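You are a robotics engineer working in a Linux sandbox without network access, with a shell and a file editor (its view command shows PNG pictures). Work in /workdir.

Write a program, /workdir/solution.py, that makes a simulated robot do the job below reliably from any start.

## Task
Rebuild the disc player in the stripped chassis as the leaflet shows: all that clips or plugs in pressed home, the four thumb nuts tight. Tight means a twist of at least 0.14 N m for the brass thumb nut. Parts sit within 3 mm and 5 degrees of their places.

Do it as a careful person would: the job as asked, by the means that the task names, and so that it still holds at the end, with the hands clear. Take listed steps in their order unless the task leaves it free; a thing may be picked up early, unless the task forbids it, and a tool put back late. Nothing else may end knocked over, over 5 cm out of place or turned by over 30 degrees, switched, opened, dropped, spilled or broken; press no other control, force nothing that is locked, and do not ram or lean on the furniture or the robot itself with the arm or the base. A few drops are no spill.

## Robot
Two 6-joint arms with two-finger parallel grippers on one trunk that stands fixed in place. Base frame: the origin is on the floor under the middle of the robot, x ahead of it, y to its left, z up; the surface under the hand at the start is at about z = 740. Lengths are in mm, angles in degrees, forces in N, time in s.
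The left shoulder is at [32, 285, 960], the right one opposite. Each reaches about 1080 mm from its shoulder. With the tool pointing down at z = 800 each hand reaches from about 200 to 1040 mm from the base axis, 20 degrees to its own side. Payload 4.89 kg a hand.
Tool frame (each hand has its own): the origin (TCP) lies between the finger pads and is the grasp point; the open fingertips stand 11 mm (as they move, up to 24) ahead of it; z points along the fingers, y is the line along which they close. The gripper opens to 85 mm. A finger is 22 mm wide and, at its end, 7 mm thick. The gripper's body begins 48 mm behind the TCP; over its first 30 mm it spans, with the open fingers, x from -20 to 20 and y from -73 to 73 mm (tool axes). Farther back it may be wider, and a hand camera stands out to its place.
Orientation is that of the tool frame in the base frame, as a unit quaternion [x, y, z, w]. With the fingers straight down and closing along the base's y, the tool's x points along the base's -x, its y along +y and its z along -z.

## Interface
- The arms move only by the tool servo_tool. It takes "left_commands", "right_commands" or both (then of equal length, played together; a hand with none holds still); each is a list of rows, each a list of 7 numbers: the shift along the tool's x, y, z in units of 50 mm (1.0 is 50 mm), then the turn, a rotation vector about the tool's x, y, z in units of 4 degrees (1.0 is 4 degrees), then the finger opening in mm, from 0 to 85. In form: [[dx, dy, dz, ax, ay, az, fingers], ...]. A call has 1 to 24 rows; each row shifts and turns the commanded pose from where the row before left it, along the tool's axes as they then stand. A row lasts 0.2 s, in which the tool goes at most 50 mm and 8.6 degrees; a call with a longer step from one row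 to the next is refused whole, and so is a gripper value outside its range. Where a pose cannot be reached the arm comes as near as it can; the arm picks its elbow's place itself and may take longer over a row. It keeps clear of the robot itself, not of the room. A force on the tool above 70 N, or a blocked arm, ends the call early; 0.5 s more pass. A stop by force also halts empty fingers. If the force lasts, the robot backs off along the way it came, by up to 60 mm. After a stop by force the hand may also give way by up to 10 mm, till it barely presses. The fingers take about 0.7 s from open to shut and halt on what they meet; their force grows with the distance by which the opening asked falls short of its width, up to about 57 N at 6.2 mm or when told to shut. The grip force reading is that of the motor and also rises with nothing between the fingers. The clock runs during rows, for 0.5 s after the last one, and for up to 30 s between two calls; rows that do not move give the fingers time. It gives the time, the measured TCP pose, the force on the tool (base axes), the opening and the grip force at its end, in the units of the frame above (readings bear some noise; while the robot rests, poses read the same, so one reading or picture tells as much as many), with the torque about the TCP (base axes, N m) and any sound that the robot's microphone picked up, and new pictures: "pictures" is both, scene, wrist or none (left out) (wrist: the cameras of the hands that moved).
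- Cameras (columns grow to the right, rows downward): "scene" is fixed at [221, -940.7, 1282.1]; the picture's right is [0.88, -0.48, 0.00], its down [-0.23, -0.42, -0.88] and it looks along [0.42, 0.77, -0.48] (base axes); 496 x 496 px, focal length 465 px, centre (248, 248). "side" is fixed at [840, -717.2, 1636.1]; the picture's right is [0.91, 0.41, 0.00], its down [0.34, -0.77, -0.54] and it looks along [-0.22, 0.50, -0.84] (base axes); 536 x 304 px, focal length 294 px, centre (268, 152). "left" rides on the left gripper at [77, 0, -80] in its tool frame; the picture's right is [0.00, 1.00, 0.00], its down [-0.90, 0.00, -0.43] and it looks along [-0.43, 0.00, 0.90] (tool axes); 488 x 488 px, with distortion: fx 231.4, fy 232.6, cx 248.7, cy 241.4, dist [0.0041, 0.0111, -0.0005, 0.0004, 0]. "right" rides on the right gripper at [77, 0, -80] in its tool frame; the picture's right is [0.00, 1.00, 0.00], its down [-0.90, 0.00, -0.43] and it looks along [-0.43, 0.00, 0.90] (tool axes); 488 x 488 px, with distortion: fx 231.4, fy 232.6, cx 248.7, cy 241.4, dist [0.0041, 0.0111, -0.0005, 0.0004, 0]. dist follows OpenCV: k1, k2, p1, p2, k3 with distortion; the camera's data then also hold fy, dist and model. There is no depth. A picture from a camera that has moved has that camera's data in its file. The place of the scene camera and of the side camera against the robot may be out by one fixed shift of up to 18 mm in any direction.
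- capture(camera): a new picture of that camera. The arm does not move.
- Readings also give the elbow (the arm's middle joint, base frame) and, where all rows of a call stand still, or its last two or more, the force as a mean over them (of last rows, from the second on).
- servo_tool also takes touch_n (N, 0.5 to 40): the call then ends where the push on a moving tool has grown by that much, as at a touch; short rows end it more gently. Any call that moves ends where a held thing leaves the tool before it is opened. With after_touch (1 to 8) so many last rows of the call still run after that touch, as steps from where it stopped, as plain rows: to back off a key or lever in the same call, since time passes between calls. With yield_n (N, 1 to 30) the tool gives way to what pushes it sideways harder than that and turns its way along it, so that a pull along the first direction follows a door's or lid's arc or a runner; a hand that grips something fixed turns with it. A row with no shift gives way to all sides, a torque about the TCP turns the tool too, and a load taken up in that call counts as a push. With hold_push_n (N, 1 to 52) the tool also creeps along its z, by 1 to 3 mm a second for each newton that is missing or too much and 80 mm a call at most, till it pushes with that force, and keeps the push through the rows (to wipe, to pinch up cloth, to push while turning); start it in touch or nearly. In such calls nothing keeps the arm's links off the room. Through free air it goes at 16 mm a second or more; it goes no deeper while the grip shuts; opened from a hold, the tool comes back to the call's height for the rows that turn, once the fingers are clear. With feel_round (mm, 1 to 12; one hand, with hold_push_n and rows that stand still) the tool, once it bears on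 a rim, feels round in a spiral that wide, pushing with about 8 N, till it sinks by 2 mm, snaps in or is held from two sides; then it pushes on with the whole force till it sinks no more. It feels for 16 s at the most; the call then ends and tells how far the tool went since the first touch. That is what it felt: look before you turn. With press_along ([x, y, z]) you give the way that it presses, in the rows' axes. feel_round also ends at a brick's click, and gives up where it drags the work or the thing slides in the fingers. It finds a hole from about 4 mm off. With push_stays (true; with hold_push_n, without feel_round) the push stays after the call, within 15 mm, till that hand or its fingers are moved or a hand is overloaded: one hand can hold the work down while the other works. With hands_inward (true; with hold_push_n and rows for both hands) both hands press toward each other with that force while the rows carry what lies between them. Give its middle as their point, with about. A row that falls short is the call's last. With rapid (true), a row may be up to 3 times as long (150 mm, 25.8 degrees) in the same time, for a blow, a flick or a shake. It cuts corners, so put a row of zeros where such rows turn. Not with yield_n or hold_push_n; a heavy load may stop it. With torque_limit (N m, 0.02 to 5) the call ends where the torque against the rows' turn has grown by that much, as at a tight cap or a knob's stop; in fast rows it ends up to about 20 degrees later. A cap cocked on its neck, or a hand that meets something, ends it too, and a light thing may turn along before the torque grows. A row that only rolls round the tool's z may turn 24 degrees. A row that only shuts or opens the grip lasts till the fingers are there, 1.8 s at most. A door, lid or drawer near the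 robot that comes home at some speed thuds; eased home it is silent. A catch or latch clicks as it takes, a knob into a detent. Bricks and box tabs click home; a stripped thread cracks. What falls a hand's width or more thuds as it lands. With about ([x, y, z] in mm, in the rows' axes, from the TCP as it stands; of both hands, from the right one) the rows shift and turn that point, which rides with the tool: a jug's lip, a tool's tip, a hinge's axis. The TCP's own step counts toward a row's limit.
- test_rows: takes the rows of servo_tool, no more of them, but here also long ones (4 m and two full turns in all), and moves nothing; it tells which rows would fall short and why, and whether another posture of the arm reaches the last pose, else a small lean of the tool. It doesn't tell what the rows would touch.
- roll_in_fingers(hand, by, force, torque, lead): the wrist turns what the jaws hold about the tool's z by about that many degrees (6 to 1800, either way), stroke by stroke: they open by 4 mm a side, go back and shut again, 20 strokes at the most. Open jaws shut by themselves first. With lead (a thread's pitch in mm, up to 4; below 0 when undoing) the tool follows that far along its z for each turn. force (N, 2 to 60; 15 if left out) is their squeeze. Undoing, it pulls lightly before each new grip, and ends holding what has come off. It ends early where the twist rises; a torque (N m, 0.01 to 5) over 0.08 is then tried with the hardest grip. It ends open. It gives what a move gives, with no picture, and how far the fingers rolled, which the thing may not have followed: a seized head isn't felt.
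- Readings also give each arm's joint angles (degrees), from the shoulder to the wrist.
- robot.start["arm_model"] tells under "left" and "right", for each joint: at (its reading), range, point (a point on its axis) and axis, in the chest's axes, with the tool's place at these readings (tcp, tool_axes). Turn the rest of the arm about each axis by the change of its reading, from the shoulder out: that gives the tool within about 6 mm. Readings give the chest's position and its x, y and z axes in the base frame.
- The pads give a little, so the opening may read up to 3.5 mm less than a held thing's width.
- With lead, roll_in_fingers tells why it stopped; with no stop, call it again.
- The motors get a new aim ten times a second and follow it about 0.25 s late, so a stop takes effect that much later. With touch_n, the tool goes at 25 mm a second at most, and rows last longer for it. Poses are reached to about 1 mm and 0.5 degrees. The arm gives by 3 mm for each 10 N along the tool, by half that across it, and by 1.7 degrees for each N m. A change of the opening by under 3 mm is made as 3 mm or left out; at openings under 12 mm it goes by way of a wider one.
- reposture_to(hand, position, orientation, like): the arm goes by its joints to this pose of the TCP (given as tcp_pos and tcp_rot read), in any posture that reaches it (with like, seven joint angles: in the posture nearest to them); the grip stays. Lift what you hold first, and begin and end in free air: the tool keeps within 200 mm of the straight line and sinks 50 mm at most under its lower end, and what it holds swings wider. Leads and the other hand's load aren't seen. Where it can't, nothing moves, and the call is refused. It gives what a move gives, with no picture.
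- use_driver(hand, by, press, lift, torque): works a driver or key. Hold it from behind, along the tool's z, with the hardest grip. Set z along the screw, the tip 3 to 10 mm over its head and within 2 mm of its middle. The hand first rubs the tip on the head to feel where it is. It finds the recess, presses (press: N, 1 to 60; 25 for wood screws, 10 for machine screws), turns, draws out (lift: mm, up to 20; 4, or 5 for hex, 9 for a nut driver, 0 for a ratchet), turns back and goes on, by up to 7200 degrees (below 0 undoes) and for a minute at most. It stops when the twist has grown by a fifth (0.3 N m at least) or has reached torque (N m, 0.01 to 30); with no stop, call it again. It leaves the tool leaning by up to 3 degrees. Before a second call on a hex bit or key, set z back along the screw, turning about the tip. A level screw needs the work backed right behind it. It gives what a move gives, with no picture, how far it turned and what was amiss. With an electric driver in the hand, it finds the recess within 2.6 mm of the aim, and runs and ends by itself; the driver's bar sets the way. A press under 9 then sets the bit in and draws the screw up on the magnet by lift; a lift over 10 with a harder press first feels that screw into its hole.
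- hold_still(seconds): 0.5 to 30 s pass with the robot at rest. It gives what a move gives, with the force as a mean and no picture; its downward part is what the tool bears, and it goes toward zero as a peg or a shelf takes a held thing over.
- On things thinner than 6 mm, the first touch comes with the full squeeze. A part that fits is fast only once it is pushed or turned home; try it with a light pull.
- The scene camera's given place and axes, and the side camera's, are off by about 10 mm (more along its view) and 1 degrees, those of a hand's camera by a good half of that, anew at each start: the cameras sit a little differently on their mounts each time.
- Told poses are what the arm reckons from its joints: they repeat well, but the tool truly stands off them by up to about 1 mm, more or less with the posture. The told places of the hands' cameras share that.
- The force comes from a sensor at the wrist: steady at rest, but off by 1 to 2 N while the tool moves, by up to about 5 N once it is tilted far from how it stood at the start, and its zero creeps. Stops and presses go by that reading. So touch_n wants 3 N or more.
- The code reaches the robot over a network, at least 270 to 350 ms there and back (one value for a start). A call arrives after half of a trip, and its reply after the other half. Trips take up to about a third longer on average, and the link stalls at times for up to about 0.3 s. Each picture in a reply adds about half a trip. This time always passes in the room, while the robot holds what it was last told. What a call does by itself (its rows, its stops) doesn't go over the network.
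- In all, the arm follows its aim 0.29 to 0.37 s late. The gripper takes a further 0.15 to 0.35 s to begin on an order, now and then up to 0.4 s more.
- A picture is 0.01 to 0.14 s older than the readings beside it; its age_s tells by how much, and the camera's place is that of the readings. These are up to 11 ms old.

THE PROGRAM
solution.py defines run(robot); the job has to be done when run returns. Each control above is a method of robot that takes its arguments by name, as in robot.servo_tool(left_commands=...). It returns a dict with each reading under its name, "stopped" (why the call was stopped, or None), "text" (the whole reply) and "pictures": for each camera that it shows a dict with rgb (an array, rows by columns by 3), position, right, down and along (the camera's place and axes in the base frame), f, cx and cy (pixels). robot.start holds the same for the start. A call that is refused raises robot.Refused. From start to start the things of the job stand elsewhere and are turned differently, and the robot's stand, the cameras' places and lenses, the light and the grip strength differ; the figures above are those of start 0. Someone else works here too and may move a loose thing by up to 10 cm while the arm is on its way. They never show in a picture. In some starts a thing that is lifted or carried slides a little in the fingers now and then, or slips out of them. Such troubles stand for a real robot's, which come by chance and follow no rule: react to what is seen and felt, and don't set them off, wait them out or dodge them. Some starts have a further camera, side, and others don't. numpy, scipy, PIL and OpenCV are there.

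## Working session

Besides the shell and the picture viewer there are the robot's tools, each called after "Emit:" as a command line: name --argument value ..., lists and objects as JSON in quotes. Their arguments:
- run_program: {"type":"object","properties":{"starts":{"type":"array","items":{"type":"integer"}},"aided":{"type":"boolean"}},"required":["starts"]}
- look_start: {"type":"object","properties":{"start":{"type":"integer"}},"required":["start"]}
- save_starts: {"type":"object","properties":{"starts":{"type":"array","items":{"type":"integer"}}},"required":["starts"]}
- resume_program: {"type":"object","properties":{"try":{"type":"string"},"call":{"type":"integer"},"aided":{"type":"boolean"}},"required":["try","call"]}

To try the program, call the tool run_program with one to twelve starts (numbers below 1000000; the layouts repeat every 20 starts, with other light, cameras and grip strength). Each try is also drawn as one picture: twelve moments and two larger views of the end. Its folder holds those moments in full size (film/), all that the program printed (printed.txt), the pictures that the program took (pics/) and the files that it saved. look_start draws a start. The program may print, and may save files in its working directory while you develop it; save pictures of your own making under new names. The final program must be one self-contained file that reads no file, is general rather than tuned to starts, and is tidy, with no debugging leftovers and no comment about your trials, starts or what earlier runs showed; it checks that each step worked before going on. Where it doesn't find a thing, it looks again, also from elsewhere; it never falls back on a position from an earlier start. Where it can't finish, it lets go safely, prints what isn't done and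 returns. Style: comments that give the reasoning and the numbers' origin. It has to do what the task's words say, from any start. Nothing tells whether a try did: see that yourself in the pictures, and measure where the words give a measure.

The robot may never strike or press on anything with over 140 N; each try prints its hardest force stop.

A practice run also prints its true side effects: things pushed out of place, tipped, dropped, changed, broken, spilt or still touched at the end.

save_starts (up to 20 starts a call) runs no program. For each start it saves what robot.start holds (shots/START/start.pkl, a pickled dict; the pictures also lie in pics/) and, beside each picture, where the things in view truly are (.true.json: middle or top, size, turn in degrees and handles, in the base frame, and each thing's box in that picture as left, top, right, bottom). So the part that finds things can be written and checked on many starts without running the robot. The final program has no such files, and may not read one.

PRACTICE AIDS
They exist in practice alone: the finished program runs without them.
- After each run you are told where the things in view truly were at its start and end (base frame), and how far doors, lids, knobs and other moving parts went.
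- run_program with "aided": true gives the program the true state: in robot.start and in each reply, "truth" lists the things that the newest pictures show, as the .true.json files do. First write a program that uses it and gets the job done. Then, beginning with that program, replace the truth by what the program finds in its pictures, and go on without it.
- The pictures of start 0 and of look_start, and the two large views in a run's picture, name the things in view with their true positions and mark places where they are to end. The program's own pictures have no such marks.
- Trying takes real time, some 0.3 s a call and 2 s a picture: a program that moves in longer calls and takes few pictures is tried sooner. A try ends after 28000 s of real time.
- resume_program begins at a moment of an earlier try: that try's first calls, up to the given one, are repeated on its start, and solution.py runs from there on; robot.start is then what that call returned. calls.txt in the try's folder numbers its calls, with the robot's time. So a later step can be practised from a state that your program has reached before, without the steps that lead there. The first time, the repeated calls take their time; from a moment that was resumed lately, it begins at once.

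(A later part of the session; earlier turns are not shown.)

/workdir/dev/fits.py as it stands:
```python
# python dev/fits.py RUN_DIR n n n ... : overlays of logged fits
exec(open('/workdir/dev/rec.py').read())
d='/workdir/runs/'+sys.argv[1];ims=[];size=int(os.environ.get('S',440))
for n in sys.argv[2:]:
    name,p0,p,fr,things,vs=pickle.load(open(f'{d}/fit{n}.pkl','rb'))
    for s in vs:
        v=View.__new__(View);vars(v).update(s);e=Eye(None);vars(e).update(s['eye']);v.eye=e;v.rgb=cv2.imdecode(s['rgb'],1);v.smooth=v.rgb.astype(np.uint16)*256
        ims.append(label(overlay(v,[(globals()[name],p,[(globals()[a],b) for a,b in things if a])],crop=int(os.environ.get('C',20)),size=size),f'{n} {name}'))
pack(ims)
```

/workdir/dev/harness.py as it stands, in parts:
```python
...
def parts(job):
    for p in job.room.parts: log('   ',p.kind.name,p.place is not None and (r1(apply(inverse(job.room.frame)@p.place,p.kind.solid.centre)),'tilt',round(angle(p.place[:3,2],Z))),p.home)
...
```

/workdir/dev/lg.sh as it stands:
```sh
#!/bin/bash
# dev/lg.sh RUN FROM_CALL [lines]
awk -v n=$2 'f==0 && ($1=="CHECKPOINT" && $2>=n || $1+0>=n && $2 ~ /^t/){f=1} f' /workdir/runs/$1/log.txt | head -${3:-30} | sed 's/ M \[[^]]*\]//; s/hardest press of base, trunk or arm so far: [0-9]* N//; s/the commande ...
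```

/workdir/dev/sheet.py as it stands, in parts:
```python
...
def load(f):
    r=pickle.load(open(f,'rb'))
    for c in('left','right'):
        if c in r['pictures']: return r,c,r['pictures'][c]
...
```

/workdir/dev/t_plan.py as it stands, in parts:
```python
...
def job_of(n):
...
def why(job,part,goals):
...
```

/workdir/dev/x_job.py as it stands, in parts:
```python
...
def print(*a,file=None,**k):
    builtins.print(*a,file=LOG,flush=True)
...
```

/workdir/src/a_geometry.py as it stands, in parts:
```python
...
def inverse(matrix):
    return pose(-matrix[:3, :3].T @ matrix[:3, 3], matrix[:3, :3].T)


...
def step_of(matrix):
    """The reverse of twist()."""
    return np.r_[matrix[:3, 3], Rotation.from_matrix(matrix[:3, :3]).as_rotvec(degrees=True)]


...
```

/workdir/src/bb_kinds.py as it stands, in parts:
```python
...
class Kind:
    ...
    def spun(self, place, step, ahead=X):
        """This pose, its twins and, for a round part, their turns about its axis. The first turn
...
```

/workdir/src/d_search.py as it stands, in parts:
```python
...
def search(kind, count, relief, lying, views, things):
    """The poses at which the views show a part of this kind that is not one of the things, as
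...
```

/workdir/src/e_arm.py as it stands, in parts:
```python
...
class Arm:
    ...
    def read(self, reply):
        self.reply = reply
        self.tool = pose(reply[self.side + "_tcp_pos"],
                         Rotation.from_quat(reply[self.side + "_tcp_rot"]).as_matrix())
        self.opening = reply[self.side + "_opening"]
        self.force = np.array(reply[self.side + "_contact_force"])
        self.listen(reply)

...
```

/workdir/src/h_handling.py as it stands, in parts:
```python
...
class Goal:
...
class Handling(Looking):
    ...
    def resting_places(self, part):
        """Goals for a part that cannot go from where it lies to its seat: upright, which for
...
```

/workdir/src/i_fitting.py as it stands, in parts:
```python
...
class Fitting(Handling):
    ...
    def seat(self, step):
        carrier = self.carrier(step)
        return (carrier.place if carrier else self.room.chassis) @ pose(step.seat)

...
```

View /workdir/view/a.png

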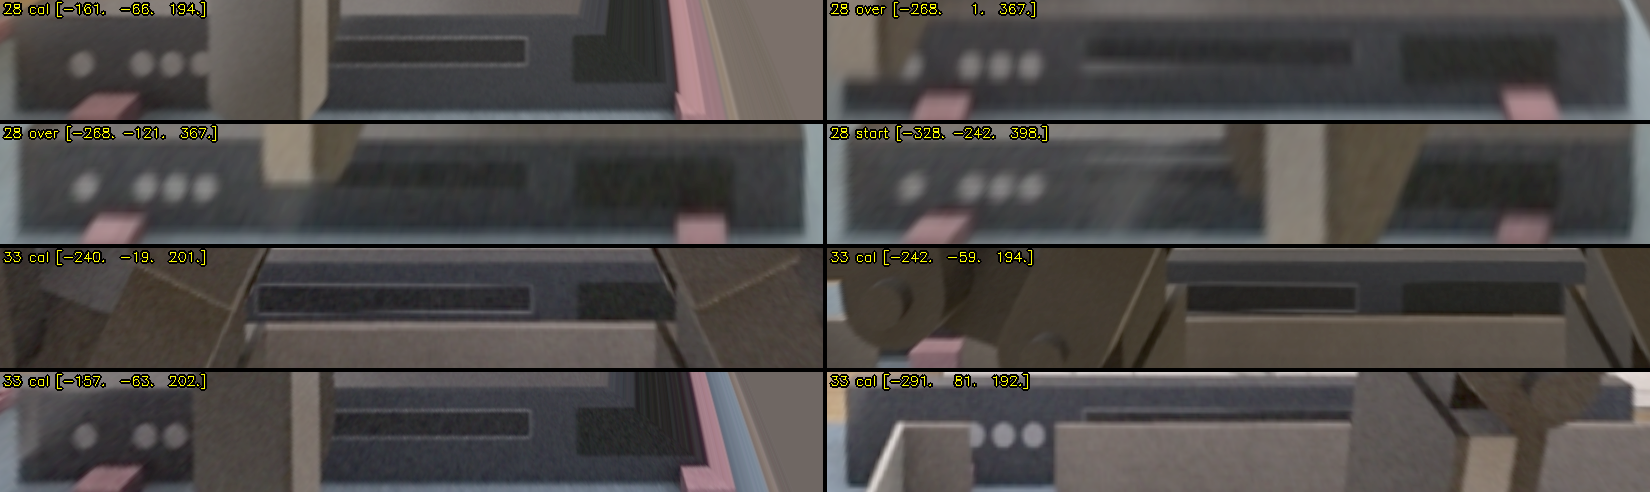

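```bash
cd /workdir; W=230 dev/lg.sh 028_start52 400 62 | grep -v "PANEL 2 v"; echo; W=200 dev/lg.sh 028_start58 531 48 | grep -v "PANEL 2 v"
```

```text
CHECKPOINT 400 step 17 front panel real 3359 cpu 90
PLAN front panel 1.7 left open 22 grip 0 -> seat from [156.8,13.6,26.0] z[-0.0,0.0,1.0]
  402 t1626 l 16r j85  @ [153.7,71.8,112.7] F [-0.1,-0.4,-0.6] o 85.0 0.1 
   seen False [156.8,13.5,28.3] z[-0.0,-0.0,1.0] truth-belief [0.5,26.4,-3.5]
PLAN front panel 1.3 right open 22 grip 0 -> seat from [156.8,13.5,28.3] z[-0.0,-0.0,1.0]
   seen True [156.7,13.6,27.8] z[-0.0,-0.0,1.0] truth-belief [0.6,26.4,-3.0]
  407 t1642 r 3r j22  @ [156.4,11.0,84.3] F [-0.3,0.4,0.0] o 22.4 0.0 
  408 t1644 r 6r j22 {'touch_n': 6} @ [156.6,12.1,58.8] F [-0.4,-0.1,0.5] o 22.4 0.1 
  409 t1646 r 3r j0  @ [156.7,12.1,58.9] F [0.1,0.2,0.6] o 10.1 44.4 
  410 t1648 r 5r j0 {'touch_n': 25} @ [156.5,12.0,79.3] F [-0.1,-0.1,-1.2] o 10.1 45.1 
  412 t1654 r 3r j0 {'touch_n': 12} @ [-90.7,-1.0,126.9] F [-0.4,-0.4,-1.2] o 10.1 44.6 
    fit#210 PANEL 1 v d [-0.0,0.0,-0.02] [0.0,-0.0,-0.0] w 0.62
    fit#211 PANEL 1 v d [0.06,-0.38,-3.46] [-1.9,0.0,-0.1] w 0.68
    fit#212 PANEL 1 v d [0.07,-0.42,-3.71] [-2.2,0.0,-0.1] w 0.68
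    fit#213 CHASSIS 1 v d [-2.26,0.3,-0.47] [-0.0,0.0,-0.1] w 0.49
  413 t1656 r 2r j0 {'touch_n': 6} @ [-92.9,-1.3,118.5] F [-0.5,0.0,-0.8] o 10.1 44.6 
     off seat hover [-0.0,-0.1,46.1] [-0.2,0.1,-0.2]
  414 t1658 r 24r j0 {'touch_n': 5} @ [-92.4,-0.9,110.8] F [-0.6,0.0,0.1] o 10.1 44.8 r7 TOUCH
  415 t1660 r 4r j0 {'hold_push_n': 10} @ [-93.0,-1.8,105.4] F [0.1,-1.5,3.6] o 10.1 44.9 
  416 t1663 r 4r j0 {'hold_push_n': 10, 'feel_round': 3} @ [-92.8,-3.3,93.5] F [-1.0,-0.9,1.9] o 10.1 44.6 the right tool went since the first touch: [0.1, -1.4, -12.0] | r4 it sank and bears again, or is held from two sides; the 
  417 t1665 r 13r j0 {'touch_n': 5} @ [-92.7,-3.1,93.5] F [-0.7,-0.1,0.1] o 10.1 44.7 r3 TOUCH
  418 t1666 r 4r j0 {'hold_push_n': 10} @ [-92.7,-3.0,93.5] F [-1.8,-1.3,7.4] o 10.1 45.3 
  419 t1684 r 4r j0 {'hold_push_n': 10, 'feel_round': 3} @ [-90.3,-2.5,93.1] F [-1.1,1.3,6.6] o 10.1 45.1 the right tool went since the first touch: [2.5, 0.2, -0.4]
  420 t1685 r 13r j0 {'touch_n': 5} @ [-90.4,-2.7,93.1] F [-0.7,-0.1,0.4] o 10.1 44.2 r3 TOUCH
  421 t1686 r 4r j0 {'hold_push_n': 10} @ [-90.7,-2.9,93.1] F [-2.4,-1.4,10.3] o 10.1 45.5 
  422 t1704 r 4r j0 {'hold_push_n': 10, 'feel_round': 3} @ [-87.9,-3.6,92.9] F [-0.7,1.0,6.1] o 10.1 45.1 the right tool went since the first touch: [2.8, -0.6, -0.4]
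     off seat sunk False [5.0,-2.4,20.5] [0.9,-0.1,-0.0]
  424 t1707 r 3r j0 {'touch_n': 12} @ [-92.5,-1.1,130.4] F [-0.3,-0.4,-1.4] o 10.1 44.6 
    fit#214 PANEL 1 v d [-0.02,-0.0,-0.0] [-0.0,-0.0,0.1] w 0.54
    fit#215 PANEL 1 v d [0.01,1.15,-1.57] [4.0,-0.0,-0.1] w 0.63
    fit#216 PANEL 1 v d [0.02,1.41,-0.91] [4.7,0.0,-0.1] w 0.64
    fit#217 CHASSIS 1 v d [-0.06,0.14,0.01] [-0.0,-0.0,-0.0] w 0.52
  425 t1709 r 2r j0 {'touch_n': 6} @ [-92.1,0.7,120.5] F [-0.7,-0.2,-1.1] o 10.1 45.1 
     off seat hover [0.7,0.2,46.9] [-0.1,-0.3,-0.1]
  430 t1717 r 24r j0 {'touch_n': 5} @ [-91.8,0.6,93.6] F [-0.1,-1.0,1.2] o 10.1 45.1 r17 TOUCH
  431 t1719 r 4r j0 {'hold_push_n': 10} @ [-91.9,0.2,92.7] F [-1.7,-2.4,10.1] o 10.1 44.2 
  432 t1736 r 4r j0 {'hold_push_n': 10, 'feel_round': 3} @ [-89.9,0.2,92.2] F [-0.9,1.9,6.5] o 10.1 44.6 the right tool went since the first touch: [2.3, 0.0, -0.4]
  433 t1738 r 12r j0 {'touch_n': 5} @ [-90.0,-0.1,92.2] F [-0.6,0.3,0.7] o 10.1 44.9 r3 TOUCH
  434 t1739 r 4r j0 {'hold_push_n': 10} @ [-90.0,-0.3,92.2] F [-1.9,-1.7,9.4] o 10.1 45.1 
  435 t1756 r 4r j0 {'hold_push_n': 10, 'feel_round': 3} @ [-89.7,-3.1,91.6] F [-0.1,1.1,7.3] o 10.1 44.9 the right tool went since the first touch: [0.2, -2.8, -0.5]
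  436 t1758 r 11r j0 {'touch_n': 5} @ [-90.1,-3.2,91.6] F [-0.4,-0.1,-0.1] o 10.1 44.9 r3 TOUCH
     off seat sunk False [2.8,-3.5,17.6] [-0.1,-0.3,0.3]
  438 t1761 r 2r j0 {'touch_n': 12} @ [-93.0,0.3,131.9] F [-0.6,-0.1,-0.7] o 10.1 44.8 
    fit#218 PANEL 1 v d [-0.06,0.01,-0.01] [0.0,0.0,0.1] w 0.47
    fit#219 PANEL 1 v d [0.03,1.4,-0.47] [4.8,-0.0,-0.1] w 0.55
    fit#220 PANEL 1 v d [0.03,1.72,0.75] [6.2,-0.0,-0.1] w 0.57
    fit#221 CHASSIS 1 v d [0.89,-0.12,-0.62] [-0.0,0.0,0.1] w 0.51
  439 t1763 r 3r j0 {'touch_n': 6} @ [-92.1,1.8,120.5] F [-0.6,-0.3,-0.8] o 10.1 45.0 
     off seat hover [-0.0,-0.0,46.7] [0.4,0.3,-0.4]
  440 t1766 r 24r j0 {'touch_n': 5} @ [-91.6,1.9,103.2] F [-0.8,-0.1,-0.3] o 10.1 45.1 r12 TOUCH
  441 t1768 r 4r j0 {'hold_push_n': 10} @ [-91.7,1.6,98.3] F [-1.2,-2.2,3.6] o 10.1 45.3 
  442 t1771 r 4r j0 {'hold_push_n': 10, 'feel_round': 3} @ [-92.4,0.7,91.4] F [-0.4,-0.9,0.5] o 10.1 44.7 the right tool went since the first touch: [-0.7, -0.9, -6.9] | r4 it sank and bears again, or is held from two sides; the c
  443 t1772 r 11r j0 {'touch_n': 5} @ [-92.3,0.9,91.5] F [0.1,-0.8,0.0] o 10.1 44.7 r3 TOUCH
  444 t1774 r 4r j0 {'hold_push_n': 10} @ [-92.2,1.0,91.4] F [-2.5,-2.4,9.7] o 10.1 44.8 

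CHECKPOINT 531 step 17 front panel real 3910 cpu 116
PLAN front panel 1.7 left open 22 grip 0 -> seat from [156.3,38.5,24.4] z[-0.0,0.0,1.0]
  533 t1933 l 17r j85  @ [152.1,98.3,110.7] F [0.4,2.6,0.7] o 84.8 0.0 
   seen False [156.8,37.7,23.0] z[-0.0,-0.0,1.0] truth-belief [-0.1,1.3,0.4]
PLAN front panel 1.3 left open 22 grip 0 -> seat from [156.8,37.7,23.0] z[-0.0,-0.0,1.0]
   seen True [157.0,38.0,23.0] z[0.0,-0.0,1.0] truth-belief [-0.3,1.0,0.4]
  538 t1946 l 3r j22  @ [156.0,37.7,79.9] F [0.2,2.3,0.9] o 22.1 0.1 
  539 t1948 l 5r j22 {'touch_n': 6} @ [156.0,37.7,54.7] F [0.1,2.1,1.0] o 22.1 0.2 
  540 t1950 l 3r j0  @ [156.1,37.7,54.9] F [0.4,2.6,1.4] o 9.9 51.8 
  541 t1952 l 4r j0 {'touch_n': 25} @ [156.2,37.5,75.0] F [0.3,2.0,-0.8] o 9.9 51.6 
  543 t1958 l 3r j0 {'touch_n': 12} @ [-93.2,-1.9,128.7] F [0.5,2.1,0.1] o 9.9 51.8 
    fit#305 PANEL 1 v d [-0.15,-0.02,-0.01] [-0.1,-0.0,-0.1] w 0.52
    fit#306 PANEL 1 v d [-0.14,-0.26,0.44] [-0.9,-0.0,-0.1] w 0.53
    fit#307 PANEL 1 v d [-0.16,-0.35,0.27] [-0.8,-0.0,-0.1] w 0.53
    fit#308 CHASSIS 1 v d [-1.39,1.56,-0.45] [0.0,0.0,-0.4] w 0.34
  544 t1960 l 3r j0 {'touch_n': 6} @ [-93.9,0.3,116.3] F [0.4,2.2,0.2] o 9.9 51.6 
     off seat hover [-0.3,-0.1,47.3] [0.3,0.2,0.4]
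  545 t1962 l 24r j0 {'touch_n': 5} @ [-94.6,0.1,107.1] F [0.6,2.5,0.5] o 9.9 51.0 r8 TOUCH
  546 t1964 l 4r j0 {'hold_push_n': 10} @ [-94.5,-0.1,103.4] F [0.4,0.8,4.0] o 9.9 51.5 
  547 t1968 l 4r j0 {'hold_push_n': 10, 'feel_round': 3} @ [-94.5,-1.5,91.1] F [0.3,2.1,0.8] o 9.9 51.7 the left tool went since the first touch: [-0.1, -1.5, -12.0] | r4 it sank and bears again, or i
  548 t1969 l 14r j0 {'touch_n': 5} @ [-94.2,-2.2,91.1] F [0.6,2.3,0.8] o 9.9 51.9 r3 TOUCH
  549 t1971 l 4r j0 {'hold_push_n': 10} @ [-93.8,-2.0,91.1] F [-1.1,3.4,7.6] o 9.9 51.8 
  550 t1975 l 4r j0 {'hold_push_n': 10, 'feel_round': 3} @ [-94.7,-3.6,90.9] F [0.8,3.7,1.4] o 9.9 52.1 the left tool went since the first touch: [-0.6, -1.7, -0.3] | r4 it sank and bears again, or is
  551 t1976 l 13r j0 {'touch_n': 5} @ [-94.6,-3.6,90.9] F [0.6,2.7,1.0] o 9.9 51.3 r3 TOUCH
  552 t1978 l 4r j0 {'hold_push_n': 10} @ [-94.5,-3.6,90.9] F [-1.5,4.3,10.1] o 9.9 51.3 
  553 t1984 l 4r j0 {'hold_push_n': 10, 'feel_round': 3} @ [-94.7,-3.6,90.8] F [0.5,2.4,1.4] o 9.9 51.3 the left tool went since the first touch: [-0.3, -0.1, 0.0] | r4 it sank and bears again, or is 
     off seat sunk False [-1.1,-4.0,21.8] [0.3,-0.2,-0.5]
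  555 t1988 l 2r j0 {'touch_n': 12} @ [-93.8,0.0,127.2] F [0.2,2.3,-1.0] o 9.9 52.3 
    fit#309 PANEL 1 v d [0.09,0.01,0.0] [0.1,0.0,-0.2] w 0.34
    fit#310 PANEL 1 v d [0.06,1.39,1.1] [6.0,-0.0,0.1] w 0.52
    fit#311 PANEL 1 v d [0.05,1.55,0.66] [6.5,-0.0,0.1] w 0.52
    fit#312 CHASSIS 1 v d [-0.22,0.79,-0.02] [0.0,-0.0,-0.2] w 0.39
  556 t1990 l 3r j0 {'touch_n': 6} @ [-93.8,3.0,114.6] F [0.0,2.3,-0.4] o 9.9 51.8 
     off seat hover [0.1,-0.3,46.7] [-0.4,0.0,0.1]
  557 t1992 l 24r j0 {'touch_n': 5} @ [-93.9,2.7,108.8] F [0.4,2.7,0.5] o 9.9 51.7 r6 TOUCH
  558 t1993 l 4r j0 {'hold_push_n': 10} @ [-93.9,2.4,104.6] F [0.1,0.8,4.3] o 9.9 51.7 
  559 t1997 l 4r j0 {'hold_push_n': 10, 'feel_round': 3} @ [-94.4,1.2,90.6] F [0.4,1.9,1.8] o 9.9 52.0 the left tool went since the first touch: [-0.6, -1.5, -14.1] | r4 it sank and bears again, or is
  560 t1999 l 14r j0 {'touch_n': 5} @ [-94.5,1.3,90.6] F [1.0,2.5,0.5] o 9.9 51.2 r3 TOUCH
```

```bash
cd /workdir; for n in 48 51 53 54 55 57 59; do echo "== $n"; c=$(grep "step 17" runs/028_start$n/log.txt | cut -d' ' -f2); W=130 dev/lg.sh 028_start$n $c 80 | sed -n '/touch_n.: 12/,/seated/p' | grep -v "touch_n.: \(12\|6\)\| j1[45] " | sed 's/ o [0-9.]* [0-9.]* / /; s/^ *//' | head -9; done; C=200 S=488 python dev/fits.py 028_start58 306 308 310
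```

```text
== 48
fit#224 PANEL 1 v d [0.0,-0.01,-0.0] [-0.0,0.0,0.2] w 0.66
fit#225 PANEL 1 v d [-0.01,-0.14,-0.72] [-0.6,-0.0,0.2] w 0.66
fit#226 PANEL 1 v d [-0.01,-0.14,-0.82] [-0.7,-0.0,0.2] w 0.67
fit#227 CHASSIS 1 v d [-0.25,0.46,-0.26] [-0.0,-0.0,0.1] w 0.48
off seat hover [-0.1,0.4,46.3] [-0.0,-0.0,-0.3]
475 t1743 r 24r j0 {'touch_n': 5} @ [-91.6,-1.5,109.0] F [-0.3,1.4,-0.7] r6 TOUCH
476 t1745 r 4r j0 {'hold_push_n': 10} @ [-92.2,-1.3,94.1] F [-0.2,1.6,-0.1] 
477 t1764 r 4r j0 {'hold_push_n': 10, 'feel_round': 3} @ [-92.6,-4.6,69.5] F [3.3,11.2,5.5] the right tool went since
off seat sunk True [-0.6,-3.4,0.5] [0.2,0.2,0.7]
== 51
fit#218 PANEL 1 v d [0.02,-0.01,-0.02] [-0.1,-0.0,-0.2] w 0.66
fit#219 PANEL 1 v d [0.01,-0.06,-0.37] [-0.3,-0.0,-0.2] w 0.67
fit#220 PANEL 1 v d [0.01,-0.06,-0.39] [-0.3,-0.0,-0.2] w 0.67
fit#221 CHASSIS 1 v d [-1.08,-0.5,-0.19] [0.0,-0.0,-0.7] w 0.50
off seat hover [-0.3,-0.3,47.1] [-0.1,0.2,0.1]
434 t1778 l 24r j0 {'touch_n': 5} @ [-94.0,-1.6,69.7] F [-1.1,1.2,2.7] 
435 t1779 l 2r j0 {'touch_n': 5} @ [-94.0,-1.6,69.7] F [-0.3,0.8,1.0] r2 TOUCH
off seat sunk True [-0.2,-0.6,0.4] [-0.1,0.2,0.1]
436 t1781 l 4r j0 {'hold_push_n': 10} @ [-94.0,-1.6,69.7] F [-2.4,2.3,9.8] 
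== 53
fit#223 PANEL 1 v d [-0.06,0.01,0.02] [0.1,-0.0,0.1] w 0.58
fit#224 PANEL 1 v d [-0.04,-0.11,1.35] [-0.5,-0.0,0.1] w 0.59
fit#225 PANEL 1 v d [-0.05,-0.09,1.36] [-0.5,-0.0,0.1] w 0.59
fit#226 CHASSIS 1 v d [-1.5,0.62,-0.73] [0.0,0.0,-0.1] w 0.40
off seat hover [-0.1,0.3,47.2] [-0.1,-0.2,-0.1]
428 t1773 l 24r j0 {'touch_n': 5} @ [-92.9,0.8,69.7] F [-1.3,-0.7,3.8] 
429 t1774 l 2r j0 {'touch_n': 5} @ [-92.9,0.8,69.7] F [-0.8,-0.9,1.9] r2 TOUCH
off seat sunk True [0.2,-0.5,0.4] [0.1,-0.2,0.1]
430 t1776 l 4r j0 {'hold_push_n': 10} @ [-92.8,0.8,69.6] F [-2.5,0.2,7.7] 
== 54
fit#204 PANEL 1 v d [-0.08,-0.02,-0.03] [-0.1,-0.0,0.1] w 0.57
fit#205 PANEL 1 v d [-0.05,-0.04,-1.11] [-0.2,-0.0,0.1] w 0.59
fit#206 PANEL 1 v d [-0.06,-0.05,-1.02] [-0.2,-0.0,0.1] w 0.60
fit#207 CHASSIS 1 v d [-2.35,-0.77,-0.26] [0.0,0.0,-0.4] w 0.47
off seat hover [0.3,-0.0,46.5] [-0.5,-0.0,0.6]
398 t1624 l 24r j0 {'touch_n': 5} @ [-91.8,-0.6,108.3] F [-0.1,1.9,-0.2] r7 TOUCH
399 t1626 l 4r j0 {'hold_push_n': 10} @ [-91.0,0.3,104.0] F [-0.6,7.4,3.8] 
400 t1630 l 4r j0 {'hold_push_n': 10, 'feel_round': 3} @ [-92.2,-3.0,83.3] F [-0.3,0.3,0.4] the left tool went since 
401 t1631 l 10r j0 {'touch_n': 5} @ [-92.2,-3.0,83.2] F [0.0,-0.2,-1.6] r3 TOUCH
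== 55
fit#208 PANEL 1 v d [-0.05,0.01,0.02] [0.1,-0.1,-0.2] w 0.64
fit#209 PANEL 1 v d [0.02,0.05,0.79] [0.2,-0.1,-0.2] w 0.64
fit#210 PANEL 1 v d [-0.03,-0.02,0.06] [-0.1,-0.3,-0.2] w 0.67
fit#211 CHASSIS 1 v d [0.46,-0.81,-0.04] [0.0,-0.0,-0.3] w 0.48
off seat hover [0.1,0.3,46.6] [0.3,-0.2,0.3]
415 t1637 l 24r j0 {'touch_n': 5} @ [-92.0,0.7,70.7] F [-0.6,-0.5,-1.3] 
416 t1638 l 2r j0 {'touch_n': 5} @ [-91.7,0.5,69.7] F [-0.2,0.4,-0.4] r2 TOUCH
off seat sunk True [-0.0,-0.1,-0.0] [0.0,-0.2,0.1]
417 t1640 l 4r j0 {'hold_push_n': 10} @ [-91.6,0.4,69.7] F [-2.1,1.6,7.1] 
== 57
fit#217 PANEL 1 v d [-0.14,-0.01,-0.0] [-0.0,-0.0,-0.1] w 0.58
fit#218 PANEL 1 v d [-0.13,-0.13,-0.54] [-0.6,-0.0,-0.1] w 0.59
fit#219 PANEL 1 v d [-0.14,-0.14,-0.58] [-0.7,-0.0,-0.1] w 0.59
fit#220 CHASSIS 1 v d [-2.97,0.6,-0.33] [-0.0,0.0,-0.1] w 0.40
off seat hover [0.2,0.3,46.1] [0.0,-0.2,-0.1]
427 t1696 r 24r j0 {'touch_n': 5} @ [-92.5,-2.0,69.9] F [1.3,0.6,-0.7] 
428 t1698 r 2r j0 {'touch_n': 5} @ [-92.5,-1.8,69.6] F [0.5,1.3,1.5] r2 TOUCH
off seat sunk True [-0.5,-0.5,0.9] [0.0,-0.2,-0.0]
429 t1699 r 4r j0 {'hold_push_n': 10} @ [-92.3,-1.6,69.5] F [-1.0,-1.1,7.9] 
== 59
fit#203 PANEL 1 v d [-0.03,-0.01,-0.02] [-0.0,-0.0,-0.1] w 0.63
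fit#204 PANEL 1 v d [-0.02,-0.01,-0.47] [0.1,-0.0,-0.1] w 0.63
fit#205 PANEL 1 v d [-0.02,-0.01,-0.46] [0.1,-0.0,-0.1] w 0.63
fit#206 CHASSIS 1 v d [-0.59,0.46,-0.87] [0.0,0.0,-0.6] w 0.55
off seat hover [0.4,0.3,46.3] [0.2,-0.2,-0.0]
417 t1702 l 24r j0 {'touch_n': 5} @ [-91.5,0.7,70.0] F [-1.2,-1.3,-1.3] r24 TOUCH
off seat sunk True [-0.7,0.2,1.5] [0.0,-0.1,0.1]
418 t1704 l 4r j0 {'hold_push_n': 10} @ [-91.4,0.6,70.0] F [-5.8,1.4,9.6] 
fit#207 CHASSIS 1 v d [1.92,-0.16,-0.01] [-0.0,0.0,0.2] w 0.48
```

View /workdir/view/a.png

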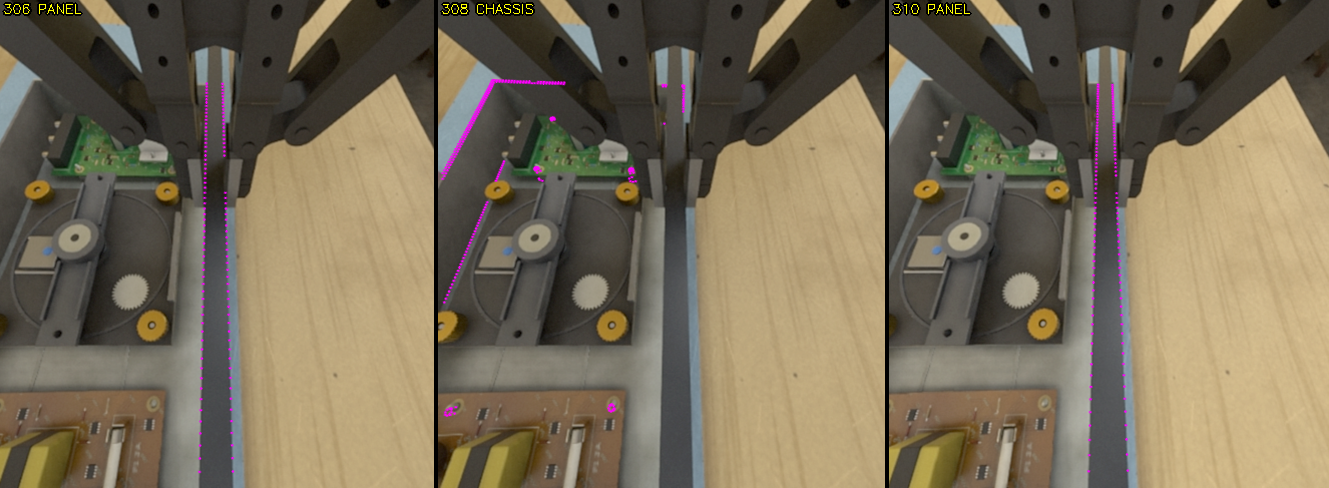

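```bash
cd /workdir; grep -E "PLAN disp" runs/028_start50/log.txt | head -4; W=170 dev/lg.sh 028_start50 404 60 | grep -E "seen" | head -3; cat > dev/ck.py <<'E'
import sys;A=sys.argv[1:];sys.argv=sys.argv[:1]
exec(open('/workdir/dev/t_plan.py').read())
def job_ck(run,n):
    k=int(run.split('start')[1]);job=job_of(20+k%20);st=pickle.load(open(f'/workdir/runs/{run}/ck{n}.pkl','rb'));R=job.room
    R.frame,R.chassis,R.leaflet=st['frame'],st['chassis'],st['leaflet']
    for p,(a,b) in zip(R.parts,st['parts']): p.place,p.home=a,b
    for s,a in job.arms.items(): vars(a.eye).update(st['arms'][s]['eye']);a.root=st['arms'][s]['root'];a.aim=st['arms'][s]['aim']
    return job
E
cat > dev/t_x.py <<'E'
exec(open('/workdir/dev/ck.py').read())
for run,n in (('028_start50',404),('028_start50',561)):
    job=job_ck(run,n);p=job.room.parts[16];F=job.room.frame
    print(inverse(F)@p.place)
    for q,s in zip(job.room.parts,STEPS):
        if q.home and q.kind.name in('cooler','tuner','decoder board'): print(q.kind.name,step_of(inverse(job.seat(s))@q.place))
    why(job,p,[Goal(g,0,'seat') for g in p.kind.spun(job.seat(STEPS[16]),30)])
job=job_ck('028_start56',103);p=job.room.parts[3];print(p.place if p.place is None else inverse(job.room.frame)@p.place,job.room.leaflet[:3,3])
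if p.place is not None: why(job,p,job.resting_places(p))
E
ls runs/028_start50/ck*; python dev/t_x.py; W=170 dev/lg.sh 028_start56 103 30
```

```text
PLAN display 7.2 right open 32.3 grip 2 -> mat from [147.1,-221.3,4.8] z[1.0,0.1,0.0]
PLAN display 6.8 right open 32.3 grip 2 -> mat from [-70.0,-285.0,4.7] z[0.0,1.0,0.0]
PLAN display 6.8 right open 32.3 grip 2 -> mat from [-70.0,-285.0,4.7] z[0.0,1.0,0.0]
PLAN display 6.8 right open 32.3 grip 2 -> mat from [-70.0,-285.0,4.7] z[0.0,1.0,0.0]
   seen True [147.3,-221.4,4.9] z[1.0,0.1,0.0] truth-belief [0.1,0.3,1.2]
   seen True [-71.1,-285.4,4.7] z[0.0,1.0,0.0] truth-belief [0.4,-0.5,1.2]
   seen True [-70.8,-285.6,4.7] z[-0.0,1.0,0.0] truth-belief [0.2,-0.3,1.3]
runs/028_start50/ck120.pkl
runs/028_start50/ck158.pkl
runs/028_start50/ck172.pkl
runs/028_start50/ck189.pkl
runs/028_start50/ck205.pkl
runs/028_start50/ck223.pkl
runs/028_start50/ck266.pkl
runs/028_start50/ck279.pkl
runs/028_start50/ck30.pkl
runs/028_start50/ck305.pkl
runs/028_start50/ck325.pkl
runs/028_start50/ck347.pkl
runs/028_start50/ck372.pkl
runs/028_start50/ck404.pkl
runs/028_start50/ck561.pkl
runs/028_start50/ck58.pkl
runs/028_start50/ck79.pkl
runs/028_start50/ck94.pkl
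[[   0.02   -0.1     0.99  129.23]
 [   0.      1.      0.1  -223.08]
 [  -1.      0.      0.02    0.5 ]
 [   0.      0.      0.      1.  ]]
decoder board [ 0.14 -0.11 -0.03 -0.    0.01 -0.08]
tuner [-0.3  -0.06  0.27  0.   -0.   -0.  ]
cooler [-0.  0.  0.  0.  0. -0.]
    grip 1 {'reach': 2} False -> {'ok': 1, 'reach': 1}
    grip 2 {'ok': 2} True -> {}
    grip 3 {'ok': 2} True -> {}
    grip 4 {'ok': 2} True -> {}
[[   0.     -1.      0.    -70.01]
 [   0.      0.      1.   -302.99]
 [  -1.     -0.      0.      0.79]
 [   0.      0.      0.      1.  ]]
decoder board [ 0.14 -0.11 -0.03 -0.    0.01 -0.08]
tuner [-0.3  -0.06  0.27  0.   -0.   -0.  ]
cooler [-0.  0.  0.  0.  0. -0.]
    grip 1 {'CHASSIS-14': 2} False -> {'ok': 1, 'reach': 1}
    grip 2 {'ok': 1, 'reach': 1} True -> {}
    grip 3 {'ok': 1, 'reach': 1} True -> {}
    grip 4 {'ok': 1, 'reach': 1} True -> {}
[[ -0.61  -0.79  -0.06 220.94]
 [  0.79  -0.61  -0.05 213.14]
 [  0.    -0.07   1.    -4.01]
 [  0.     0.     0.     1.  ]] [218.1   -1.81  -2.35]
    grip 0 {'reach': 12, 'GROUND-5': 6, 'PANEL-7': 4, 'PANEL-9': 4, 'LEAFLET-28': 2} False -> {'ok': 46, 'reach': 2}
    grip 1 {'reach': 12, 'PANEL-9': 4, 'GROUND-5': 4, 'LEAFLET-6': 2, 'GROUND-4': 2} False -> {'ok': 46, 'reach': 2}
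    grip 2 {'reach': 12, 'PANEL-9': 4, 'GROUND-5': 4, 'LEAFLET-6': 3, 'GROUND-4': 2} False -> {'ok': 46, 'reach': 2}
    grip 3 {'reach': 12, 'LEAFLET-6': 12, 'LEAFLET-14': 4, 'GROUND-7': 4, 'GROUND-11': 4} False -> {'ok': 46, 'reach': 2}
    grip 4 {'reach': 12, 'LEAFLET-6': 12, 'LEAFLET-9': 2, 'GROUND-8': 2, 'GROUND-12': 2} False -> {'ok': 46, 'reach': 2}
    grip 5 {'reach': 12, 'LEAFLET-6': 6, 'LEAFLET-5': 2, 'GROUND-5': 2, 'GROUND-9': 2} False -> {'ok': 46, 'reach': 2}
    grip 6 {'reach': 12, 'LEAFLET-6': 4, 'GROUND-5': 4, 'LEAFLET-5': 2, 'GROUND-9': 2} False -> {'ok': 46, 'reach': 2}
    grip 7 {'reach': 12, 'LEAFLET-6': 4, 'GROUND-6': 4, 'GROUND-4': 2, 'GROUND-5': 2} False -> {'ok': 46, 'reach': 2}
    grip 8 {'reach': 12, 'LEAFLET-6': 4, 'GROUND-5': 3, 'PANEL-6': 2, 'GROUND-9': 2} False -> {'ok': 46, 'reach': 2}
    grip 9 {'reach': 12, 'GROUND-5': 5, 'LEAFLET-6': 3, 'PANEL-6': 2, 'GROUND-10': 2} False -> {'ok': 46, 'reach': 2}
    grip 10 {'reach': 14, 'LEAFLET-6': 4, 'GROUND-5': 4, 'GROUND-8': 2, 'GROUND-11': 2} False -> {'ok': 46, 'reach': 2}
CHECKPOINT 103 step 3 fuse real 600 cpu 64
PLAN fuse None
  104 t279 l 11r j85  @ [-145.9,230.6,73.6] F [-0.8,-0.1,0.0] o 84.9 0.0 
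   look_again []
PLAN fuse None
   look_again []
PLAN fuse None
GAVE UP Traceback (most recent call last):
  File "<string>", line 50, in run
  File "/workdir/src/j_job.py", line 96, in work
    self.carry_out(step)
    ~~~~~~~~~~~~~~^^^^^^
  File "<string>", line 28, in co
  File "/workdir/src/j_job.py", line 74, in carry_out
    raise Stuck("it was not found, or cannot be taken as it lies")
<run_path>.Stuck: it was not found, or cannot be taken as it lies

CHECKPOINT 121 end real 651 cpu 70
RESULT ['fuse', 'tuner', 'cooler', 'damper', 'damper', 'damper', 'damper', 'drive', 'thumb nut', 'thumb nut', 'thumb nut', 'thumb nut', 'clamp bridge', 'display', 'front 
```

```bash
cd /workdir; W=170 dev/lg.sh 028_start49 103 46 | grep -v "FUSE 2 v" ; echo; W=170 dev/lg.sh 028_start58 103 36 | grep -v "FUSE 2 v"
```

```text
CHECKPOINT 103 step 3 fuse real 600 cpu 69
PLAN fuse 2.3 left open 44 grip 1 -> seat from [194.1,302.2,3.1] z[-0.0,0.0,1.0]
  104 t291 l 11r j85  @ [190.9,358.9,74.9] F [0.0,-0.4,0.7] o 85.2 0.1 
   seen True [194.4,302.4,2.9] z[-0.0,-0.0,1.0] truth-belief [-0.6,-0.2,0.8]
  106 t295 l 3r j44  @ [199.7,302.5,50.4] F [0.2,-0.1,0.7] o 44.4 0.1 
  107 t297 l 5r j44 {'touch_n': 6} @ [199.9,302.4,25.8] F [-0.5,-0.2,1.0] o 44.4 0.2 
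  109 t301 l 3r j0  @ [199.4,303.3,24.5] F [-0.4,-0.1,0.6] o 32.0 42.4 
  110 t302 l 4r j0 {'touch_n': 25} @ [199.1,303.5,44.3] F [-0.2,-0.6,-0.1] o 32.0 43.0 
  112 t310 l 7r j0 {'touch_n': 12} @ [-26.9,138.5,75.8] F [-0.5,-0.5,0.8] o 32.0 42.9 
    fit#39 FUSE 1 v d [0.14,-0.02,0.09] [0.0,0.0,-0.0] w 0.45
    fit#40 FUSE 1 v d [0.06,-0.01,0.47] [0.0,-0.5,-0.1] w 0.45
    fit#41 FUSE 1 v d [1.45,-0.05,-1.35] [0.0,-0.7,-0.2] w 0.51
    fit#42 CHASSIS 1 v d [0.16,0.06,0.02] [0.0,0.0,-0.1] w 0.52
    fit#43 MAINS 1 v d [0.17,0.12,-0.08] [0.0,0.0,-0.1] w 0.39
  113 t312 l 3r j0 {'touch_n': 6} @ [-26.8,138.4,63.9] F [0.1,0.0,0.6] o 32.0 43.4 
     off seat hover [-0.2,0.0,8.6] [0.3,-0.0,-0.2]
  114 t313 l 3r j0 {'touch_n': 5} @ [-26.9,138.4,61.1] F [0.2,-0.2,1.0] o 32.0 42.7 r3 TOUCH
     off seat sunk True [-0.3,0.0,5.8] [0.3,-0.0,-0.2]
  115 t315 l 2r j36  @ [-26.9,138.4,61.1] F [-0.1,-0.5,0.7] o 36.8 0.1 
    fit#44 CHASSIS 1 v d [-0.26,-0.17,0.11] [0.0,0.0,-0.0] w 0.53
    fit#45 MAINS 1 v d [0.02,-0.05,-0.08] [0.0,0.0,-0.1] w 0.41
    fit#46 FUSE 1 v d [-0.03,0.24,-0.56] [-0.0,-0.0,-0.1] w 0.28
    fit#47 FUSE 1 v d [0.75,0.28,2.68] [0.2,-0.0,-0.1] w 0.25
    fit#48 FUSE 1 v d [0.32,0.24,0.64] [0.1,0.0,-0.1] w 0.25
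   seated -0.6 truth-belief [10.4,4.0,-5.1]
  117 t319 l 2r j0  @ [-31.7,139.0,83.2] F [0.3,-0.7,0.6] o 0.0 34.3 
  118 t321 l 3r j0 {'touch_n': 5} @ [-31.2,138.7,71.2] F [0.1,-0.5,1.1] o 0.0 34.3 
  119 t323 l 7r j0 {'touch_n': 5} @ [-30.9,138.8,57.5] F [-0.1,-0.8,0.2] o 0.0 34.5 
  120 t325 l 4r j0 {'hold_push_n': 8} @ [-31.1,138.5,55.8] F [-1.8,-0.1,7.2] o 0.0 34.4 
  122 t328 l 2r j50  @ [-31.5,139.0,85.7] F [0.1,-1.1,0.4] o 50.0 0.0 
    fit#49 CHASSIS 1 v d [-0.17,-0.02,0.04] [0.0,0.0,-0.0] w 0.51
    fit#50 MAINS 1 v d [0.01,0.09,-0.13] [0.0,0.0,0.0] w 0.42
    fit#51 FUSE 1 v d [-0.57,0.23,-2.83] [0.0,-0.0,-0.4] w 0.24
    fit#52 FUSE 1 v d [0.61,0.33,2.13] [0.4,0.0,-0.3] w 0.28
    fit#53 FUSE 1 v d [0.25,0.33,-0.14] [0.4,-0.0,-0.4] w 0.27
   seated 5.1 truth-belief [10.5,4.9,-5.0]
  123 t330 l 2r j0  @ [-32.3,138.1,83.4] F [0.3,-0.2,0.7] o 0.0 35.1 
  124 t332 l 3r j0 {'touch_n': 5} @ [-32.2,137.9,71.7] F [-0.1,-0.7,0.7] o 0.0 34.6 
  125 t334 l 7r j0 {'touch_n': 5} @ [-31.6,138.3,58.4] F [0.1,-0.5,0.8] o 0.0 34.3 
  126 t336 l 4r j0 {'hold_push_n': 8} @ [-31.6,138.4,55.7] F [-2.3,0.8,9.6] o 0.0 34.4 
  128 t339 l 2r j50  @ [-31.3,137.8,86.4] F [-0.1,-0.1,-0.2] o 49.6 0.1 
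    fit#54 CHASSIS 1 v d [0.15,-0.14,0.16] [0.0,-0.0,-0.0] w 0.50
    fit#55 MAINS 1 v d [0.08,-0.03,-0.09] [0.0,-0.0,-0.0] w 0.41

CHECKPOINT 103 step 3 fuse real 602 cpu 69
PLAN fuse 2.3 left open 40 grip 0 -> seat from [52.2,424.5,4.0] z[0.0,-0.0,1.0]
  104 t292 l 23r j85  @ [-2.3,426.3,75.2] F [-0.1,1.1,0.6] o 85.1 0.1 
   seen True [52.7,424.8,3.1] z[-0.0,-0.0,1.0] truth-belief [0.1,0.2,0.5]
  106 t295 l 3r j40  @ [52.3,425.0,49.0] F [-0.5,0.8,0.9] o 39.9 0.0 
  107 t298 l 6r j40 {'touch_n': 6} @ [52.7,424.8,23.5] F [-0.3,0.5,0.7] o 39.9 0.1 
  109 t301 l 3r j0  @ [52.7,424.8,24.3] F [-0.7,0.4,0.8] o 32.0 52.1 
  110 t302 l 4r j0 {'touch_n': 25} @ [52.7,424.9,44.2] F [-0.6,0.6,0.0] o 32.0 51.6 
  112 t310 l 7r j0 {'touch_n': 12} @ [-32.2,137.1,74.3] F [-0.1,0.6,1.0] o 32.0 51.7 
    fit#39 FUSE 1 v d [0.17,-0.02,0.13] [-0.0,-0.0,0.0] w 0.32
    fit#40 FUSE 1 v d [0.01,-0.02,0.74] [-0.0,-0.1,0.2] w 0.36
    fit#41 FUSE 1 v d [1.2,-0.12,-0.67] [-0.0,-0.4,0.3] w 0.39
    fit#42 CHASSIS 1 v d [-0.19,0.34,0.26] [0.0,-0.0,-0.1] w 0.48
    fit#43 MAINS 1 v d [0.09,-0.0,-0.01] [0.0,-0.0,-0.0] w 0.39
  113 t312 l 3r j0 {'touch_n': 6} @ [-32.4,137.0,63.4] F [-0.1,0.3,1.1] o 32.0 51.9 
     off seat hover [0.0,-0.2,9.0] [-0.0,0.0,0.3]
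  114 t314 l 3r j0 {'touch_n': 5} @ [-32.1,137.4,60.4] F [-0.1,0.7,0.6] o 32.0 51.9 r3 TOUCH
     off seat sunk True [0.3,0.2,6.0] [-0.0,0.1,0.3]
  115 t315 l 2r j36  @ [-32.1,137.4,60.4] F [-0.5,0.1,1.0] o 37.0 0.0 
    fit#44 CHASSIS 1 v d [0.25,-0.22,-0.0] [0.0,0.0,0.0] w 0.49
    fit#45 MAINS 1 v d [0.04,-0.0,-0.12] [0.0,0.0,-0.1] w 0.40
    fit#46 FUSE 1 v d [0.03,-0.09,-0.91] [-0.2,-0.0,0.4] w 0.28
    fit#47 FUSE 1 v d [0.54,0.21,2.68] [0.2,-0.0,-0.3] w 0.34
    fit#48 FUSE 1 v d [0.14,0.26,0.41] [0.2,-0.0,-0.3] w 0.33
   seated 5.7 truth-belief [-23.3,0.2,-4.8]
  117 t318 l 2r j0  @ [-32.0,136.9,82.6] F [-0.8,0.7,0.9] o 0.0 41.6 
  118 t320 l 3r j0 {'touch_n': 5} @ [-32.0,136.8,69.8] F [-0.3,0.5,1.3] o 0.0 41.7 
  119 t322 l 7r j0 {'touch_n': 5} @ [-32.4,137.0,57.1] F [-0.2,0.4,0.9] o 0.0 41.5 
  120 t324 l 4r j0 {'hold_push_n': 8} @ [-32.4,137.1,55.2] F [-1.8,2.0,7.9] o 0.0 41.6 
  122 t326 l 2r j50  @ [-32.0,136.7,86.2] F [-0.2,0.4,0.5] o 50.2 0.2 
    fit#49 CHASSIS 1 v d [-0.09,-0.11,0.27] [0.0,-0.0,-0.0] w 0.49
    fit#50 MAINS 1 v d [0.05,0.09,-0.16] [0.0,-0.0,-0.0] w 0.41
    fit#51 FUSE 1 v d [-0.23,-0.19,-1.52] [-0.3,0.0,0.5] w 0.29
```

```bash
cd /workdir; cat > dev/fz.py <<'E'
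import sys,re,glob
for d in sys.argv[1:]:
    T=open(f'/workdir/runs/{d}/log.txt').read();m=re.search(r'CHECKPOINT \d+ step 3 .*?CHECKPOINT',T,re.S)
    if not m: continue
    for part in m[0].split('PLAN')[1:]:
        if 'off seat' not in part: continue
        g=re.search(r'grip (\S+)',part)[1];held=re.findall(r'FUSE 1 v d (\S+) \S+ w (\S+)',part)[:3]
        sunk=re.search(r'(\[\S+\]) F (\S+) o [^\n]*?( TOUCH)?\n\s+off seat sunk \w+ (\S+) (\S+)',part);s=re.search(r'seated (\S+) truth-belief (\S+)',part)
        t=re.findall(r"j0 \{'hold_push_n': (\d+)\} @ \[\S+,(\S+)\]([^\n]*)",part);snap=[a for a,b,c in t if 'snap' in c]
        print(d[-2:],'g'+g,' '.join(w for _,w in held),held[2][0],'sunk',sunk[4],sunk[5],'F',sunk[2],bool(sunk[3]),'| seen',s and s.groups(),'| z8',t[0][1],'snap',snap,'n',len(t))
E
python dev/fz.py $(cd runs; ls -d 028_*); S=300 C=30 python dev/fits.py 028_start58 39 41 43 47; cp view/a.png view/b.png;  S=300 C=30 python dev/fits.py 028_start49 39 41 43 47; python -c "
import cv2,numpy as np
a=cv2.imread('/workdir/view/a.png');b=cv2.imread('/workdir/view/b.png');w=max(a.shape[1],b.shape[1])
cv2.imwrite('/workdir/view/a.png',np.vstack([np.pad(x,((0,0),(0,w-x.shape[1]),(0,0))) for x in (b,a)]))"
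```

```text
Traceback (most recent call last):
  File "/workdir/dev/fz.py", line 10, in <module>
    print(d[-2:],'g'+g,' '.join(w for _,w in held),held[2][0],'sunk',sunk[4],sunk[5],'F',sunk[2],bool(sunk[3]),'| seen',s and s.groups(),'| z8',t[0][1],'snap',snap,'n',len(t))
                                                                     ~~~~^^^
TypeError: 'NoneType' object is not subscriptable
```

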